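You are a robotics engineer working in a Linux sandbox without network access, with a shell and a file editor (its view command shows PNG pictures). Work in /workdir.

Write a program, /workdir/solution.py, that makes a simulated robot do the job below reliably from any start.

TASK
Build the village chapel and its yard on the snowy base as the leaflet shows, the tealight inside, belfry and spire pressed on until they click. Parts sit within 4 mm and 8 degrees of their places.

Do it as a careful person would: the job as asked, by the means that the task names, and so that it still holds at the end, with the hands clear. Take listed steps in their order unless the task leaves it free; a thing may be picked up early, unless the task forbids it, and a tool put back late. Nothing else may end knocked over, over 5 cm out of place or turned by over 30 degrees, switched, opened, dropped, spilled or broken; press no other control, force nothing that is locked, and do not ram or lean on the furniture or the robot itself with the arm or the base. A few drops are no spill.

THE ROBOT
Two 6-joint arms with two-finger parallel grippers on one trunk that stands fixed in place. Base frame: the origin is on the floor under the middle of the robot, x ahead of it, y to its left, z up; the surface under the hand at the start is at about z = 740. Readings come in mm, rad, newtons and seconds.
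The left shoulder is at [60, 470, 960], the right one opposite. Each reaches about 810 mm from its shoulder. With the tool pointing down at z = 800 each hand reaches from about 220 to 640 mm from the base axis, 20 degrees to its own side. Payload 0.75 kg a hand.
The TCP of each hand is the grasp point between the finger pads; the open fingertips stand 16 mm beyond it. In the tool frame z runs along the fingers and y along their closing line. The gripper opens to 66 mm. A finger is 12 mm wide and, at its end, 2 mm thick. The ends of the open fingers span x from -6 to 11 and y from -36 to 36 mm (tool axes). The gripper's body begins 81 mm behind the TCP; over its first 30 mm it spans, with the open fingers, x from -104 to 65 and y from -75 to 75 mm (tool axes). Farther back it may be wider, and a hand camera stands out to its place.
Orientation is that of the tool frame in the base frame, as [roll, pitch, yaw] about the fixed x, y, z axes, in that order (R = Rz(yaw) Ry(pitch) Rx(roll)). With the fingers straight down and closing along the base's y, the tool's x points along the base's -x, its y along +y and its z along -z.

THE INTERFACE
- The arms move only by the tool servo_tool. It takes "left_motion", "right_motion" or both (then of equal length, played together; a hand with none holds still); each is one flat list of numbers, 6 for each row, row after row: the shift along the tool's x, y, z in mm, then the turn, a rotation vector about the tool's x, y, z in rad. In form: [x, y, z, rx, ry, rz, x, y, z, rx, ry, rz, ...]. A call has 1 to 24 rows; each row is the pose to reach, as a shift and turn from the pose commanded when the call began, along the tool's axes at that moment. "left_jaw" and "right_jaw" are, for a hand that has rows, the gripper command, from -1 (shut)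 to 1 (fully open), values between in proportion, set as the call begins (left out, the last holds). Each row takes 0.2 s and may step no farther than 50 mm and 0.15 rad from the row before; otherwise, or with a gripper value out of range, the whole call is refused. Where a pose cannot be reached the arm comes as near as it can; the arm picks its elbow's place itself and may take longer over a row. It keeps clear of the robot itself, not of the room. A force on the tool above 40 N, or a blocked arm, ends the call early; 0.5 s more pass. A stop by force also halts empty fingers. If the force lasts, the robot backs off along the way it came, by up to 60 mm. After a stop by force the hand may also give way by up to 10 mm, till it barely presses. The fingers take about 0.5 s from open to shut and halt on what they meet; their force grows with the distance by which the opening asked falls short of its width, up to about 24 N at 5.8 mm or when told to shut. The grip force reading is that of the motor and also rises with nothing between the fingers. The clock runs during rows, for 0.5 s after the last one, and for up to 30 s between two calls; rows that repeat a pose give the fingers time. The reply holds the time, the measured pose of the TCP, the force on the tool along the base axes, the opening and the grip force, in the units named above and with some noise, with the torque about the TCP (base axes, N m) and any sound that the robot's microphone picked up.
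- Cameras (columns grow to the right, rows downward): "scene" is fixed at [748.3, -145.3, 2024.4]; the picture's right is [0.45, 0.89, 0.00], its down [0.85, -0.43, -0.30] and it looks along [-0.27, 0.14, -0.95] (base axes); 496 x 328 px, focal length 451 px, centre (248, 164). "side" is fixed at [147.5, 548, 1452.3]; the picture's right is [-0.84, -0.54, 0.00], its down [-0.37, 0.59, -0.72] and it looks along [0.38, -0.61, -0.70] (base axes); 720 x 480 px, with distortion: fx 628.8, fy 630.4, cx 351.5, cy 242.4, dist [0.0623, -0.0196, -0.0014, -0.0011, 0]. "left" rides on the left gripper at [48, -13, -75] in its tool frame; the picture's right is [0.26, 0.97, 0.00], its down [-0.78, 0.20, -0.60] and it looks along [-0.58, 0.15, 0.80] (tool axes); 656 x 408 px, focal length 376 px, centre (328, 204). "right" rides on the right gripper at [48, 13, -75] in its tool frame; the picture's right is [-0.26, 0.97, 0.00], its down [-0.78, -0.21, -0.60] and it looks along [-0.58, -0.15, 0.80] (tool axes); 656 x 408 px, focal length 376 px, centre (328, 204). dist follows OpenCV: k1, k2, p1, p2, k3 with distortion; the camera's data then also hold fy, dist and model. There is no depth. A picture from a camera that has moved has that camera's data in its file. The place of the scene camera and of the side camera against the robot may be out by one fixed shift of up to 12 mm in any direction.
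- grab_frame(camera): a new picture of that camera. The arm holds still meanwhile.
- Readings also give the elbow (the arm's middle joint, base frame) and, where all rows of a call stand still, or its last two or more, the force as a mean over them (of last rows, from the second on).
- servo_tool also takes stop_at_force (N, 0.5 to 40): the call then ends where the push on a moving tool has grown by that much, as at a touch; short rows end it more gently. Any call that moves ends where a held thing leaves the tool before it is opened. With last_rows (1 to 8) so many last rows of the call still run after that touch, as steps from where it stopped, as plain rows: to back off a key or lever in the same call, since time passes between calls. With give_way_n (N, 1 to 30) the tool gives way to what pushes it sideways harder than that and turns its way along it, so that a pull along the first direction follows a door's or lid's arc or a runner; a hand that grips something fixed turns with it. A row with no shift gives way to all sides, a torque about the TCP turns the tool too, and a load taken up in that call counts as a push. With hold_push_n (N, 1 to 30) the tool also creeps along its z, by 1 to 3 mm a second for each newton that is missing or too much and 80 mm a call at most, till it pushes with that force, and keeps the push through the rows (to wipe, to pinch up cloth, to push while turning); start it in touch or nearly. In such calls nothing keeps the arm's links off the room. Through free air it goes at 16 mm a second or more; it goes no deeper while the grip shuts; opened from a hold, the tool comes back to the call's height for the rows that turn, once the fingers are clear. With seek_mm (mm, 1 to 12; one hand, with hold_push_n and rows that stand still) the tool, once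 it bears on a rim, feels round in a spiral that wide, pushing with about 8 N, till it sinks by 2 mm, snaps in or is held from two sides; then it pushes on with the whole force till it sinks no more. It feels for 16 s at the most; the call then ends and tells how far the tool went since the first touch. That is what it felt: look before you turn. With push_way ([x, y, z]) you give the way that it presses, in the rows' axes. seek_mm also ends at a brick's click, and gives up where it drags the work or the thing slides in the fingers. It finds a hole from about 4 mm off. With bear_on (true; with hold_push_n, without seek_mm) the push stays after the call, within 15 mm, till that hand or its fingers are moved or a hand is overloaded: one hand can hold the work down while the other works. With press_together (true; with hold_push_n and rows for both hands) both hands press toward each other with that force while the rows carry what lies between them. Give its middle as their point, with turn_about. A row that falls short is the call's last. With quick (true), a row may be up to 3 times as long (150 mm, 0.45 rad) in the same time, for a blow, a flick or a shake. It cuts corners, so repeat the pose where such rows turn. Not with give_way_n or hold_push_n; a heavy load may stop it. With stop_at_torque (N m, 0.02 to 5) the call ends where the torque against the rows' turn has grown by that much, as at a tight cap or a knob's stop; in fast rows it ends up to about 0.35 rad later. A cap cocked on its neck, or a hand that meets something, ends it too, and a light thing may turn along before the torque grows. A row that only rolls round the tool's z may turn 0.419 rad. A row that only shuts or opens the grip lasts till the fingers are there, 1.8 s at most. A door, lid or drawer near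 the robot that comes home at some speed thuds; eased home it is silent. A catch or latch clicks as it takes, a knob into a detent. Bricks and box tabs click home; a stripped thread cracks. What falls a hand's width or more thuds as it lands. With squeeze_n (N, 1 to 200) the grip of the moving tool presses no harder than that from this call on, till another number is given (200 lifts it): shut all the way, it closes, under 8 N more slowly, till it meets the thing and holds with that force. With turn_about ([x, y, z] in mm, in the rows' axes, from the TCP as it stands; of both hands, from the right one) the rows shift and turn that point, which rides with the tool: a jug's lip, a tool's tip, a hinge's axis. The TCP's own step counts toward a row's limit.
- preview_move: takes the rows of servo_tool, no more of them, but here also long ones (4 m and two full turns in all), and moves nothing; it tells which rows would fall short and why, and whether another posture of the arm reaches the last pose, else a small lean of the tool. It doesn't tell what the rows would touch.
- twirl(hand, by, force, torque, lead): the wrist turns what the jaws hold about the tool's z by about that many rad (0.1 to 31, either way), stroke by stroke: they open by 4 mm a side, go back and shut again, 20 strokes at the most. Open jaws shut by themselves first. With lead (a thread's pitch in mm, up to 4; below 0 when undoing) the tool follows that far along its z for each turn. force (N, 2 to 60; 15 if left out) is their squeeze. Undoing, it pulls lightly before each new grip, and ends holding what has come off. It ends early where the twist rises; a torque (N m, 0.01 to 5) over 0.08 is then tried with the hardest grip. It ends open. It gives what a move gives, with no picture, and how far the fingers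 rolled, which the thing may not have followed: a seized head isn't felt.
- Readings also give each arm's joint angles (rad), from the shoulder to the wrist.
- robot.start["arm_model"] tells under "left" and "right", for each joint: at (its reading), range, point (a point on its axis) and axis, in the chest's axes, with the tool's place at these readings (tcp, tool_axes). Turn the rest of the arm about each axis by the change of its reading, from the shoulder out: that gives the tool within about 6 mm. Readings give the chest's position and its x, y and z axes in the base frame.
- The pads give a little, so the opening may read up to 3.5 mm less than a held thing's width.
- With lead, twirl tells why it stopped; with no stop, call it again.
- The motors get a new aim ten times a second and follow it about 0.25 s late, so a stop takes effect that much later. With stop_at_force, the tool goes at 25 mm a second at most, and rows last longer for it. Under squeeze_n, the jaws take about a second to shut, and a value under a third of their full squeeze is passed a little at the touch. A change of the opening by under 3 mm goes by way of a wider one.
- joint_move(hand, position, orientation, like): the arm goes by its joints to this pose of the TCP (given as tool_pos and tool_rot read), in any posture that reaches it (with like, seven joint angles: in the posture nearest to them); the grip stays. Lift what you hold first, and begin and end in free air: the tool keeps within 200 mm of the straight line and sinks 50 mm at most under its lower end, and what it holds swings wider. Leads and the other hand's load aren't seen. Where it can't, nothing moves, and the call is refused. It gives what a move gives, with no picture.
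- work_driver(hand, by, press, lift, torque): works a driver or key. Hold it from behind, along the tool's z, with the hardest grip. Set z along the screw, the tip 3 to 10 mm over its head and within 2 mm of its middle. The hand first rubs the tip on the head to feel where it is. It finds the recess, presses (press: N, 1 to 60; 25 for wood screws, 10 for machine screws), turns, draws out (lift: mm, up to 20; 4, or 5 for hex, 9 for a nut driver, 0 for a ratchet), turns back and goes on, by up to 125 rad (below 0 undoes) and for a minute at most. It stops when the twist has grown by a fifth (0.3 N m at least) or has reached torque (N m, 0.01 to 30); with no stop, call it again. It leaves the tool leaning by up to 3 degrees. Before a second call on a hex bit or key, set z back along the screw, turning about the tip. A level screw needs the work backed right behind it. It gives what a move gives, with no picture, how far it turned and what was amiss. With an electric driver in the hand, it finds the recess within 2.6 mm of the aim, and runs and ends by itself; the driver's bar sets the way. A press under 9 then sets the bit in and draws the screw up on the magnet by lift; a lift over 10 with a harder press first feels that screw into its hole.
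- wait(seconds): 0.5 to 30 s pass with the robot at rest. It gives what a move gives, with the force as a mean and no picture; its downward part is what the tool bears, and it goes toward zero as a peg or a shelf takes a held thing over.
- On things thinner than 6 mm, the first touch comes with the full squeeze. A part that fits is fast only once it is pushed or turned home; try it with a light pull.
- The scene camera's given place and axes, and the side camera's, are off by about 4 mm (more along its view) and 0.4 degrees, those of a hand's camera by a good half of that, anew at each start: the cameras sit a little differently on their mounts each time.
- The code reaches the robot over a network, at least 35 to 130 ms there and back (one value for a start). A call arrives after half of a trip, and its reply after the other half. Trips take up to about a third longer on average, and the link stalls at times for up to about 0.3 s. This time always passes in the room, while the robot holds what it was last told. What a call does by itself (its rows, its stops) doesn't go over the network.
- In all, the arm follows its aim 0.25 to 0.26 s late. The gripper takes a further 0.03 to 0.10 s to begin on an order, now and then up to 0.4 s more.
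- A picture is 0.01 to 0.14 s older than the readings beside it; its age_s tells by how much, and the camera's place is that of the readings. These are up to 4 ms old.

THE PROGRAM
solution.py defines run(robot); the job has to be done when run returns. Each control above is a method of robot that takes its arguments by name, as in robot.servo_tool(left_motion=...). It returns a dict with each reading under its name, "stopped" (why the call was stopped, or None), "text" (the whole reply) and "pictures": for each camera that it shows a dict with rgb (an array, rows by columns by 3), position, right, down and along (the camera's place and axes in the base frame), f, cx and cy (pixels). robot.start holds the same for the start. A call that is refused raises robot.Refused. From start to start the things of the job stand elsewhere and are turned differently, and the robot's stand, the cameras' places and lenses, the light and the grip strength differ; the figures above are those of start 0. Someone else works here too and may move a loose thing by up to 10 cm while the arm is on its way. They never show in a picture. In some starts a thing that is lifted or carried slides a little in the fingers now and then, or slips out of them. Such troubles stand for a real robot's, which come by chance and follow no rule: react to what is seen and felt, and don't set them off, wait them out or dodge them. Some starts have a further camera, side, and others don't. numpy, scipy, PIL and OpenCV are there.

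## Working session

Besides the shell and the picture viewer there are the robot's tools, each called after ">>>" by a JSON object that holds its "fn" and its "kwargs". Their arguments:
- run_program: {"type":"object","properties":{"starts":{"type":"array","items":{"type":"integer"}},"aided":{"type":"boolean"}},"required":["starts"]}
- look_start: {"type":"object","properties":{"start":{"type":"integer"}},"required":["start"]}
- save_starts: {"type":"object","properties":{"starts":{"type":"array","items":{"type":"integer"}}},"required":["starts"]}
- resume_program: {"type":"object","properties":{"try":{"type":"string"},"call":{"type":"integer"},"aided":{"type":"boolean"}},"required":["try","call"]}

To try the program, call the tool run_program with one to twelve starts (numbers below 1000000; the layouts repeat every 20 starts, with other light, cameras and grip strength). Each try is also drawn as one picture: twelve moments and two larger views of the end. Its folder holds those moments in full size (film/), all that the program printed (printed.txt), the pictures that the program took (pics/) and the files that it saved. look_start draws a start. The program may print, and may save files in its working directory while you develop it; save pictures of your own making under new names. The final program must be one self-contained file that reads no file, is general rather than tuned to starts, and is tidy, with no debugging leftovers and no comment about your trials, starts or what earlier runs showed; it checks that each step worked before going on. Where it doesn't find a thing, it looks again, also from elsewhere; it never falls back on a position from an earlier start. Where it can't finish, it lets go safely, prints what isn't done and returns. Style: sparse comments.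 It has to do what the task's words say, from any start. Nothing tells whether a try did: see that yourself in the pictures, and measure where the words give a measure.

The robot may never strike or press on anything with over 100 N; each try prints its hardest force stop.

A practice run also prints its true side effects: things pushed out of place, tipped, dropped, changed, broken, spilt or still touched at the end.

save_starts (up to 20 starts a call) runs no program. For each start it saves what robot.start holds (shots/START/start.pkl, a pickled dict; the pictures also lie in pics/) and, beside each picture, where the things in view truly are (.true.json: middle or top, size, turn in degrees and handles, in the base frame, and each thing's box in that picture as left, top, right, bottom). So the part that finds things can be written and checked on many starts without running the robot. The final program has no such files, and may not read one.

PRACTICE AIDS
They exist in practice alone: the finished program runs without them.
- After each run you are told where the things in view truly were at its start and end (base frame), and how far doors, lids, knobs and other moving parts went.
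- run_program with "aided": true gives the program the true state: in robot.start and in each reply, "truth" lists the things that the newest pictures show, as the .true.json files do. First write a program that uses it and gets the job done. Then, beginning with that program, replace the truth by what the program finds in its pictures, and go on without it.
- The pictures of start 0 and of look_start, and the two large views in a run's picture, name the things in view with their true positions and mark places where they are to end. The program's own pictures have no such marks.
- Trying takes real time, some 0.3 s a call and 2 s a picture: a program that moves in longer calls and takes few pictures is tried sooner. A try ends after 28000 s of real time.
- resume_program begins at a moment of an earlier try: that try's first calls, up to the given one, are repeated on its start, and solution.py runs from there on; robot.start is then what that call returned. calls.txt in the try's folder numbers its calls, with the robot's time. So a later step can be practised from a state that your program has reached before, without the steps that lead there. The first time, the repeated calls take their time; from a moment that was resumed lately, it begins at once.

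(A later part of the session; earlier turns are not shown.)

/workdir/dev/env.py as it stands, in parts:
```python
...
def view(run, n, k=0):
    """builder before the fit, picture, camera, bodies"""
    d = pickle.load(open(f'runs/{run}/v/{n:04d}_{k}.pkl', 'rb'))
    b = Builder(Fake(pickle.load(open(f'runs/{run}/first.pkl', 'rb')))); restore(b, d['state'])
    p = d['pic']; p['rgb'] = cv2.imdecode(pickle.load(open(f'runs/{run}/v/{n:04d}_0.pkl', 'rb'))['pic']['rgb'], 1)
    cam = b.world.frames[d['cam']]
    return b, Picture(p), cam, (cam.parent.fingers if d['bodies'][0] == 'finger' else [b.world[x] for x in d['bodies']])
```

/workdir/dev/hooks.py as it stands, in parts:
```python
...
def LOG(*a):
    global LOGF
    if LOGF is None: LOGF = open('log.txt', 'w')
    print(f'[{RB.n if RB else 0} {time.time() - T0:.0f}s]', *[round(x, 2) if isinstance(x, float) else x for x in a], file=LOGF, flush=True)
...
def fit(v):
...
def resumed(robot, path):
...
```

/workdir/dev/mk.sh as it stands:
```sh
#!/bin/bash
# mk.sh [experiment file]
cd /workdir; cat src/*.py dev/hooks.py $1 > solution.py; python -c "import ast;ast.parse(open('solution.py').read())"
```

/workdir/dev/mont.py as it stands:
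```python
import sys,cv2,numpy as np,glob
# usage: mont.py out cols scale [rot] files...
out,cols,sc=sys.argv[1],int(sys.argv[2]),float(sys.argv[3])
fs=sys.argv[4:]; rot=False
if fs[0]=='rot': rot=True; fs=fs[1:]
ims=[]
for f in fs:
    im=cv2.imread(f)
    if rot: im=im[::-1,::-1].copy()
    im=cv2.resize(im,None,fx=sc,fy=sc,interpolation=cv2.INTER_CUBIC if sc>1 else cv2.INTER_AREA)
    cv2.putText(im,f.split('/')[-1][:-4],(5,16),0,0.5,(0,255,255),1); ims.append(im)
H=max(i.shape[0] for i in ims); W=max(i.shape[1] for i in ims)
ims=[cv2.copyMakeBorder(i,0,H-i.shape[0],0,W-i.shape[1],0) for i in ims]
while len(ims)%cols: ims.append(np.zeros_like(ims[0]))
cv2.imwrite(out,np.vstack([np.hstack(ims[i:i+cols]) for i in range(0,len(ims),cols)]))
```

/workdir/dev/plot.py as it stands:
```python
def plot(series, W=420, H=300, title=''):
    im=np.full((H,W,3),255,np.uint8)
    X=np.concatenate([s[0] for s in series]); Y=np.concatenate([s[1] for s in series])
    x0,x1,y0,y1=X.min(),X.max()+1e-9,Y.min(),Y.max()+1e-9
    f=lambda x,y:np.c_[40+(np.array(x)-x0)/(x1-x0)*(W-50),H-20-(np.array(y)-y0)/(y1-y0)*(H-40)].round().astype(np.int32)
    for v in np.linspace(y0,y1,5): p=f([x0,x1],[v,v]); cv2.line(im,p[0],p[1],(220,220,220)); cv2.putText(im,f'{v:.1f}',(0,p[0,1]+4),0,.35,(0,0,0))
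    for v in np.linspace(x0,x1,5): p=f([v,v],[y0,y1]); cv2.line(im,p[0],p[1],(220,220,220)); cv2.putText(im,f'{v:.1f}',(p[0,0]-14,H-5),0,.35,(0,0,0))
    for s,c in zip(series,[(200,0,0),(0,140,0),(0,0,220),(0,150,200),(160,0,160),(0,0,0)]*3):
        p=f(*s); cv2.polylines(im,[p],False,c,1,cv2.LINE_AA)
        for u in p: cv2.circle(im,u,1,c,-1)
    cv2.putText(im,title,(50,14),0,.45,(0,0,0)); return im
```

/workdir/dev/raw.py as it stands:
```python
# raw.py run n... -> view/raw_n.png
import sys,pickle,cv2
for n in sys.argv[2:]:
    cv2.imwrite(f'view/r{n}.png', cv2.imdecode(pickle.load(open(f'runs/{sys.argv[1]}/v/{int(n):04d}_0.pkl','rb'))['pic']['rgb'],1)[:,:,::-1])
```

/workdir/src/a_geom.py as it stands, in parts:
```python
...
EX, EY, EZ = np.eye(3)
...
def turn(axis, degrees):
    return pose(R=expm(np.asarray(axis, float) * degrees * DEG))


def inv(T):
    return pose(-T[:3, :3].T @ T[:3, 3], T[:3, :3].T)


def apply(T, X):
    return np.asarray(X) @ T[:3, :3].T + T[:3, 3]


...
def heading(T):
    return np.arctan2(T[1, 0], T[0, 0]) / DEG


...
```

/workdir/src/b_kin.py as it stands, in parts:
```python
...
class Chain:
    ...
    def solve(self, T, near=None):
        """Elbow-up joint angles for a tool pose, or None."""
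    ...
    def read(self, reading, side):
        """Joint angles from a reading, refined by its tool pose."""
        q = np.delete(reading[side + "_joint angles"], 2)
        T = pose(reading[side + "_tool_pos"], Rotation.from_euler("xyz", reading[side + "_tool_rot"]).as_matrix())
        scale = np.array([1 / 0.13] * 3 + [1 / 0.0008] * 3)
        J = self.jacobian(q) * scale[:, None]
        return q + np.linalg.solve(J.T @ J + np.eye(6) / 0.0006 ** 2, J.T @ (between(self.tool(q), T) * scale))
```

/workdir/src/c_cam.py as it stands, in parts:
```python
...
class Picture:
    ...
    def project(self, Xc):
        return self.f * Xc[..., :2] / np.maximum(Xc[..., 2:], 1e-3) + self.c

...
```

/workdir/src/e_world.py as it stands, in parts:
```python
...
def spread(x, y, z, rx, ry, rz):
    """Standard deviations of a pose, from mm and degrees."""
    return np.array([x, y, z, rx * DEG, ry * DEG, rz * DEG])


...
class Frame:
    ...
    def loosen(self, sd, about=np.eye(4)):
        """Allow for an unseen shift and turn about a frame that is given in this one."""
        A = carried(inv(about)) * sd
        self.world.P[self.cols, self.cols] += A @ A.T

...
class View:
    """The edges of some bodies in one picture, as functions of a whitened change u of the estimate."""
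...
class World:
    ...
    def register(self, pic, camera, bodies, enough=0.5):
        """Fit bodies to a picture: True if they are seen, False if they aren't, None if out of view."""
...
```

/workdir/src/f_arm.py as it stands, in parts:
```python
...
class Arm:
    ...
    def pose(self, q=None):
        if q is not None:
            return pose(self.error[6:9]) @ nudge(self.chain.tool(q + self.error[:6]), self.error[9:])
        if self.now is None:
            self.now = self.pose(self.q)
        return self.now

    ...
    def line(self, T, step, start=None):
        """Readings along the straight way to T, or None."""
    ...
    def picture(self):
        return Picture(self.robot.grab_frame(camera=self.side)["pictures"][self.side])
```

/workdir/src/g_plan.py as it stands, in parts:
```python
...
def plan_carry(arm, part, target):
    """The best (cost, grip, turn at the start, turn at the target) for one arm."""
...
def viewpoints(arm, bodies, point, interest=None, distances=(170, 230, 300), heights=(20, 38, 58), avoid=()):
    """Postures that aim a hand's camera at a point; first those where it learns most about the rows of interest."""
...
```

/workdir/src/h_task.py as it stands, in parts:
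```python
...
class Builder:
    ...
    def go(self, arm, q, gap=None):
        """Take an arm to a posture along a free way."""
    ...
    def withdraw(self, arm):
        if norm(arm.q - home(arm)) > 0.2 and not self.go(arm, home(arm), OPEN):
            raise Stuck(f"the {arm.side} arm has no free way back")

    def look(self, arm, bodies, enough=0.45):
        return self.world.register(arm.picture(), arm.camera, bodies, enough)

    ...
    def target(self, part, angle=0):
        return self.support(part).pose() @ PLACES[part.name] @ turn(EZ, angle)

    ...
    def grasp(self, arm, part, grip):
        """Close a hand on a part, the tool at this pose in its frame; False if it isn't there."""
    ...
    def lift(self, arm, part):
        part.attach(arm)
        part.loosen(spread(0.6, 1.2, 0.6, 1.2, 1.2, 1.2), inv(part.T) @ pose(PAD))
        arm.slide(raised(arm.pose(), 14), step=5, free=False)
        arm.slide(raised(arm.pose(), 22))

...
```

View /workdir/view/m.png

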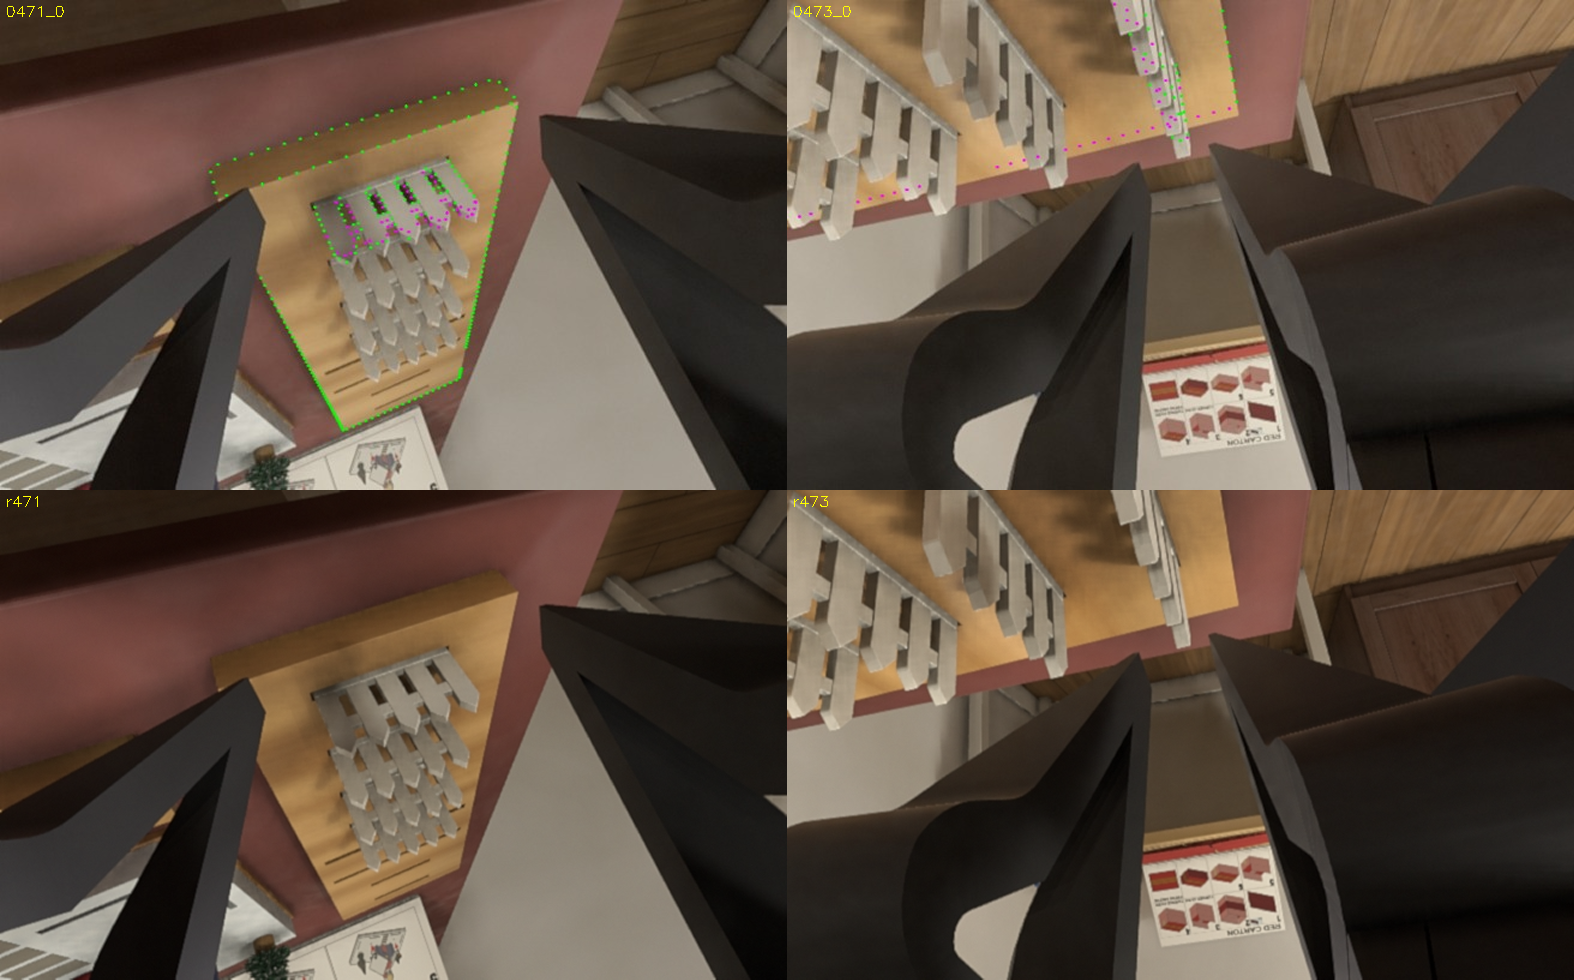

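```bash
cd /workdir; python - <<'E'
import json
for t in json.load(open('shots/1/pics/000_scene.true.json'))['things']: print({k:v for k,v in t.items() if k not in ('box','box_px')})
E
cat > dev/x1.py <<'E'
def dev(robot):
    b = resumed(robot, '018_start1/st_snowman.pkl')
    w = b.world; part = w['fence 1']; arm = b.left
    b.withdraw(b.right)
    w['rack'].loosen(spread(2, 2, 0, 0, 0, 1))
    used = []
    for i in range(7):
        q = viewpoints(arm, [], apply(part.pose(), (0, 0, 25)), distances=(150,) if i % 2 else (200,), heights=(20, 38, 58), avoid=used)
        q = q[len(q) * (i % 3) // 3]; used.append(q)
        b.go(arm, q); b.look(arm, [w['rack']] + [w[f'fence {k}'] for k in (1, 2, 3, 4)], 0.3)
    cost, grip, a0, a1 = plan_carry(arm, part, b.target(part))
    LOG(cost, a0, a1)
    b.look = lambda arm, bodies, enough=0.2: w.register(arm.picture(), arm.camera, bodies, 0.2)
    b.grasp(arm, part, turn(EZ, a0) @ grip); b.lift(arm, part)
    b.go(arm, arm.solve(pose((330, 0, 830)) @ turn(EZ, heading(part.pose())) @ inv(part.T)))
    b.look(arm, [part]); used = []; del b.look
    for i in range(5):
        q = viewpoints(b.right, [], apply(part.pose(), (0, 0, 15)), distances=(130, 160), heights=(0, 20, 38), avoid=used)
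        q = q[len(q) * (i % 3) // 3]; used.append(q)
        b.go(b.right, q); b.look(b.right, [part, b.base], 0.3)
E
dev/mk.sh dev/x1.py
```

```text
{'name': 'snowy base', 'centre': [502.0, -30.0, 750.0], 'size': [254.0, 194.0, 20.0], 'yaw': -84.0, 'tilt': 0, 'foot_top_z': [740.0, 760.0]}
{'name': 'battery tealight', 'centre': [329.0, -262.0, 761.0], 'size': [36.0, 36.0, 42.0], 'yaw': -78.0, 'tilt': 0, 'foot_top_z': [740.0, 782.0]}
{'name': 'door gable', 'centre': [531.0, 197.0, 804.0], 'size': [100.0, 8.0, 115.0], 'yaw': -86.0, 'tilt': 0, 'foot_top_z': [746.0, 862.0]}
{'name': 'window gable', 'centre': [570.0, 200.0, 804.0], 'size': [100.0, 5.0, 115.0], 'yaw': -86.0, 'tilt': 0, 'foot_top_z': [746.0, 862.0]}
{'name': 'chapel wall', 'centre': [453.0, 193.0, 778.0], 'size': [100.0, 5.0, 64.0], 'yaw': -86.0, 'tilt': 0, 'foot_top_z': [746.0, 810.0]}
{'name': 'chapel wall', 'centre': [492.0, 195.0, 778.0], 'size': [100.0, 5.0, 64.0], 'yaw': -86.0, 'tilt': 0, 'foot_top_z': [746.0, 810.0]}
{'name': 'snowy roof', 'centre': [592.0, -250.0, 784.0], 'size': [128.0, 112.0, 89.0], 'yaw': -90.0, 'tilt': 0, 'foot_top_z': [740.0, 829.0]}
{'name': 'picket fence', 'centre': [297.0, 183.0, 766.0], 'size': [56.0, 4.0, 40.0], 'yaw': -86.0, 'tilt': 0, 'foot_top_z': [746.0, 786.0]}
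{'name': 'picket fence', 'centre': [336.0, 185.0, 766.0], 'size': [56.0, 4.0, 40.0], 'yaw': -86.0, 'tilt': 0, 'foot_top_z': [746.0, 786.0]}
{'name': 'picket fence', 'centre': [375.0, 188.0, 766.0], 'size': [56.0, 4.0, 40.0], 'yaw': -86.0, 'tilt': 0, 'foot_top_z': [746.0, 786.0]}
{'name': 'picket fence', 'centre': [414.0, 190.0, 766.0], 'size': [56.0, 4.0, 40.0], 'yaw': -86.0, 'tilt': 0, 'foot_top_z': [746.0, 786.0]}
{'name': 'snowman', 'centre': [330.0, 68.0, 776.0], 'size': [26.0, 26.0, 60.0], 'yaw': -90.0, 'tilt': 0, 'foot_top_z': [746.0, 807.0]}
{'name': 'brush tree', 'centre': [331.0, 8.0, 781.0], 'size': [30.0, 30.0, 70.0], 'yaw': -90.0, 'tilt': 0, 'foot_top_z': [746.0, 816.0]}
{'name': 'brush tree', 'centre': [331.0, -52.0, 781.0], 'size': [30.0, 30.0, 70.0], 'yaw': -90.0, 'tilt': 0, 'foot_top_z': [746.0, 816.0]}
{'name': 'street lantern', 'centre': [331.0, -112.0, 790.0], 'size': [18.0, 18.0, 87.0], 'yaw': -90.0, 'tilt': 0, 'foot_top_z': [746.0, 833.0]}
{'name': 'tall brush tree', 'centre': [331.0, -172.0, 796.0], 'size': [38.0, 38.0, 100.0], 'yaw': -90.0, 'tilt': 0, 'foot_top_z': [746.0, 846.0]}
```

>>> {"fn": "resume_program", "kwargs": {"try": "018_start1", "call": 468}}

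```text
start 1: the program crashed; ended at 724 s after 15 calls; force stops 0; side effects: none; picture: runs/020_start1/film.png
truly, at the start (base frame, mm): snowy base middle [502.0, -30.0, 750.0], turned -84.0 degrees; battery tealight middle [329.0, -262.0, 761.0], turned -78.0 degrees; door gable middle [531.0, 197.0, 804.0], turned -86.0 degrees; window gable middle [570.0, 200.0, 804.0], turned -86.0 degrees; chapel wall middle [453.0, 193.0, 778.0], turned -86.0 degrees; chapel wall middle [492.0, 195.0, 778.0], turned -86.0 degrees; snowy roof middle [592.0, -250.0, 784.0], turned -90.0 degrees; picket fence middle [297.0, 183.0, 766.0], turned -86.0 degrees; picket fence middle [336.0, 185.0, 766.0], turned -86.0 degrees; picket fence middle [375.0, 188.0, 766.0], turned -86.0 degrees; picket fence middle [414.0, 190.0, 766.0], turned -86.0 degrees; snowman middle [330.0, 68.0, 776.0], turned -90.0 degrees; brush tree middle [331.0, 8.0, 781.0], turned -90.0 degrees; brush tree middle [331.0, -52.0, 781.0], turned -90.0 degrees; street lantern middle [331.0, -112.0, 790.0], turned -90.0 degrees; tall brush tree middle [331.0, -172.0, 796.0], turned -90.0 degrees
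truly, at the end (base frame, mm): snowy base middle [485.0, -30.0, 750.0], turned -85.0 degrees; door gable middle [472.0, -11.0, 807.0], turned -85.0 degrees; chapel wall middle [511.0, -45.0, 792.0], turned 5.0 degrees; chapel wall middle [505.0, 29.0, 792.0], turned 5.0 degrees; snowy roof middle [510.0, -8.0, 850.0], turned -85.0 degrees; picket fence middle [298.0, 183.0, 766.0], turned -87.0 degrees; picket fence middle [337.0, 186.0, 766.0], turned -87.0 degrees; picket fence middle [376.0, 188.0, 766.0], turned -87.0 degrees; picket fence middle [415.0, 190.0, 766.0], turned -87.0 degrees; snowman middle [450.0, -84.0, 779.0], turned -86.0 degrees; brush tree middle [540.0, 81.0, 784.0], turned -85.0 degrees; brush tree middle [510.0, -124.0, 784.0], turned 80.0 degrees; street lantern middle [433.0, 37.0, 793.0], turned -25.0 degrees; tall brush tree middle [559.0, -104.0, 799.0], turned -84.0 degrees; belfry middle [510.0, -8.0, 903.0], turned 27.0 degrees; spire middle [510.0, -8.0, 940.0], turned 12.0 degrees
Traceback (most recent call last):
  File "solution.py", line 1640, in run
    try: (dev if 'dev' in globals() else _run)(RB)
         ~~~~~~~~~~~~~~~~~~~~~~~~~~~~~~~~~~~~~^^^^
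  File "solution.py", line 1681, in dev
    cost, grip, a0, a1 = plan_carry(arm, part, b.target(part))
    ^^^^^^^^^^^^^^^^^^
ValueError: not enough values to unpack (expected 4, got 1)
```

```bash
cd /workdir; cat runs/020_start1/log.txt | grep view | cut -c1-200; R=runs/020_start1/v; python dev/raw.py 020_start1 $(ls $R | grep jpg | cut -c1-4); python dev/mont.py view/m.png 3 0.9 $(ls $R/*.jpg | head -6)
```

```text
[471 194s]   view left rack:49/51 fence 1:34/40 fence 2:37/46 fence 3:32/49 fence 4:9/10 share 0.82 |u| 1.1 moved [0.06 1.05 0.14 0.   0.   0.09]
[473 196s]   view left rack:90/91 fence 1:51/83 fence 2:63/90 fence 3:62/84 fence 4:70/107 share 0.74 |u| 1.2 moved [-0.12 -0.1   0.31 -0.05  0.01 -0.11]
[475 198s]   view left rack:78/80 fence 1:27/38 fence 2:24/38 fence 3:18/30 fence 4:28/52 share 0.74 |u| 1.2 moved [ 0.04  0.36  0.56 -0.01  0.09 -0.07]
[477 200s]   view left rack:48/48 fence 1:25/33 fence 2:28/31 fence 3:15/21 fence 4:6/10 share 0.85 |u| 0.9 moved [-0.11 -0.23  0.25 -0.02  0.04  0.04]
[479 202s]   view left rack:130/135 fence 1:29/55 fence 2:32/51 fence 3:30/56 fence 4:45/85 share 0.70 |u| 1.0 moved [-0.36  0.07  0.02 -0.11  0.03  0.02]
[481 205s]   view left rack:37/50 fence 1:43/47 fence 2:47/58 fence 3:43/50 fence 4:70/86 share 0.82 |u| 3.0 moved [ 0.37  0.1   1.5   0.09  0.1  -0.01]
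[483 207s]   view left rack:52/107 fence 1:49/54 fence 2:44/64 fence 3:25/39 fence 4:12/23 share 0.63 |u| 1.6 moved [ 0.34 -0.04  0.07  0.01  0.06 -0.14]
```

View /workdir/view/m.png

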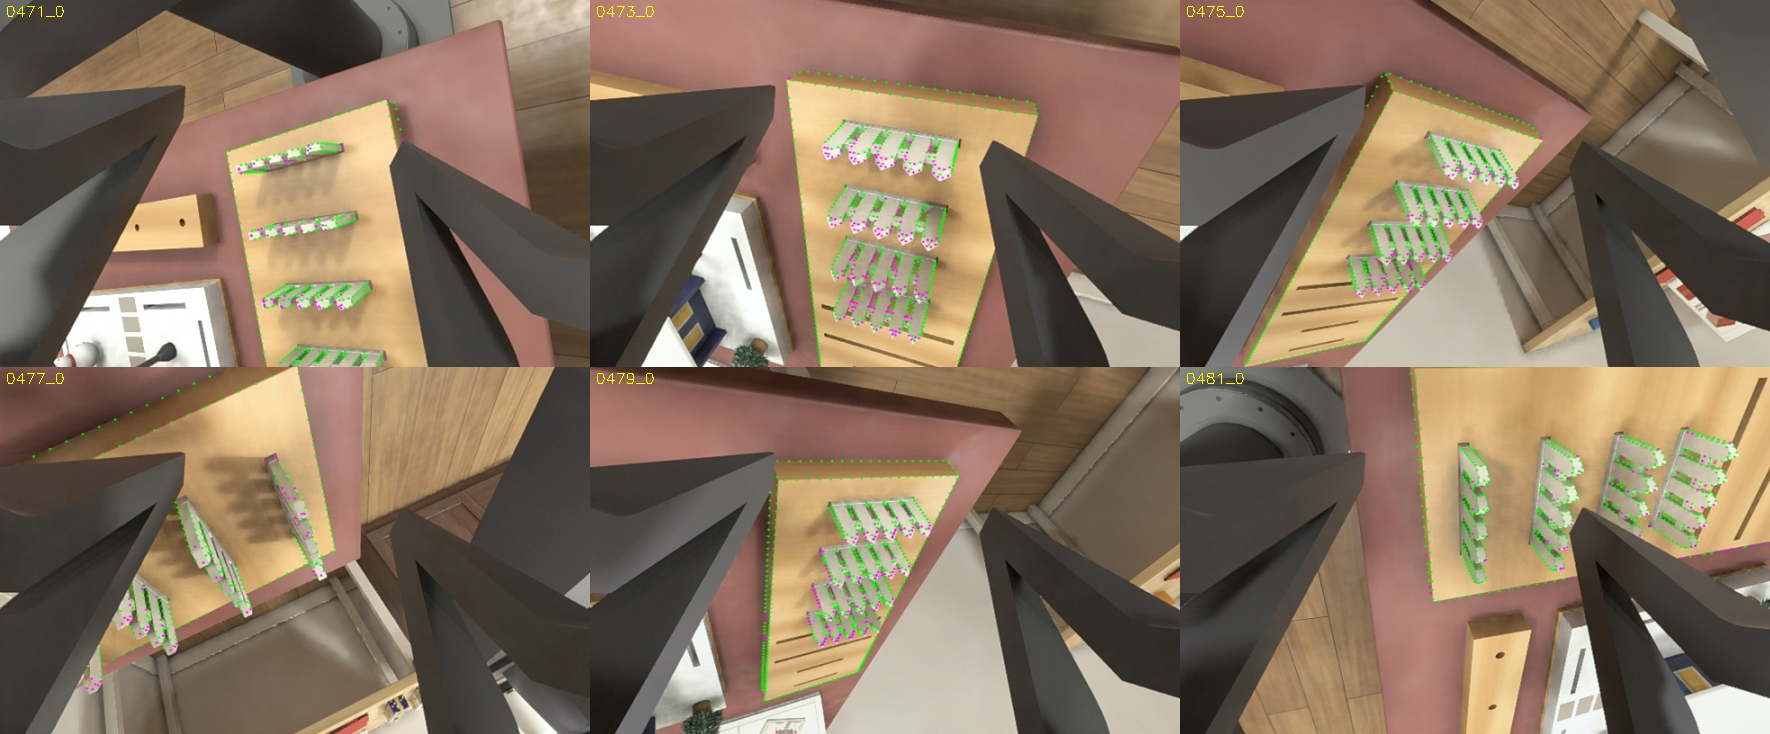

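```bash
cd /workdir; cat dev/show.py; cat >> dev/env.py <<'E'
def rectify(pic, Tcam, Tpart, y, xr, zr, s=10):
    xs, zs = np.arange(xr[0], xr[1], 1 / s), np.arange(zr[1], zr[0], -1 / s)
    X = np.stack([*np.meshgrid(xs, [y], zs, indexing='ij')], -1)[:, 0].transpose(1, 0, 2)
    uv = pic.project(apply(inv(Tcam) @ Tpart, X)).astype(np.float32)
    im = cv2.remap(pic.rgb, uv[..., 0], uv[..., 1], cv2.INTER_CUBIC)
    im = (255 * (np.clip(im, 0, 255) / 255) ** 0.85).astype(np.uint8)[:, :, ::-1].copy()
    for x in range(int(np.ceil(xr[0] / 4)) * 4, int(xr[1]), 4):
        U = int((x - xr[0]) * s); cv2.line(im, (U, 0), (U, 8), (0, 255, 255)); 
        if x % 8 == 0: cv2.putText(im, str(x), (U - 10, 20), 0, 0.4, (0, 255, 255))
    for z in range(int(np.ceil(zr[0] / 4)) * 4, int(zr[1]), 4):
        V = int((zr[1] - z) * s); cv2.line(im, (0, V), (8, V), (0, 255, 255)); cv2.putText(im, str(z), (10, V + 4), 0, 0.4, (0, 255, 255))
    return im
def draw(im, poly, xr, zr, s=10, c=(255, 0, 255)):
    P = np.array([((x - xr[0]) * s, (zr[1] - z) * s) for x, z in poly]); cv2.polylines(im, [np.round(P * 8).astype(np.int32)], True, c, 1, cv2.LINE_AA, 3)
E
cat > dev/t9.py <<'E'
exec(open('dev/env.py').read())
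ims=[]
for run,n in (('020_start1',473),('020_start1',479),('018_start1',471),('020_start1',483)):
    b,pic,cam,bodies=view(run,n); v=View(b.world,pic,cam,bodies); v.fit()
    f=b.world['fence 1']; y=2*np.sign(apply(inv(f.pose()),cam.pose()[:3,3])[1])
    im=rectify(pic,cam.pose(),f.pose(),y,(-36,36),(0,50)); draw(im,f.solids[0].poly,(-36,36),(0,50)); ims.append(im)
    print(apply(inv(f.pose()),cam.pose()[:3,3]))
cv2.imwrite('view/m.png',np.vstack([np.hstack(ims[:2]),np.hstack(ims[2:])]))
E
python dev/t9.py
```

```text
def tile(ims, cols):
    H = max(i.shape[0] for i in ims); W = max(i.shape[1] for i in ims)
    ims = [cv2.copyMakeBorder(i, 0, H - i.shape[0], 0, W - i.shape[1], 0) for i in ims]
    while len(ims) % cols: ims.append(np.zeros_like(ims[0]))
    return np.vstack([np.hstack(ims[i:i + cols]) for i in range(0, len(ims), cols)])
def shown(world, pic, camera, bodies, s=1, text=''):
    im = cv2.resize((255 * (pic.rgb / 255) ** 0.8).astype(np.uint8)[:, :, ::-1], None, fx=s, fy=s, interpolation=cv2.INTER_CUBIC)
    E = Edges(pic, camera.pose(), [(b.solids, b.pose()) for b in bodies] + world.scenery(bodies), range(len(bodies)), 400)
    d, q = E.match(pic, E.uv, 2.5)
    for u, dd, qq in zip(E.uv, d, q):
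        c = (0, 255, 0) if qq > 0.12 and abs(dd) < 1 else (0, 255, 255) if qq > 0.12 else (255, 0, 255)
        cv2.circle(im, tuple(np.round(((u + .5) * s - .5) * 8).astype(int)), 5, c, -1, cv2.LINE_AA, 3)
    cv2.putText(im, text, (4, im.shape[0] - 6), 0, .45, (0, 255, 255))
    return im
[-30.27 -71.79 156.21]
[  93.04 -126.91  150.89]
[  38.86 -128.76  128.99]
[-73.01 -76.53 195.14]
```

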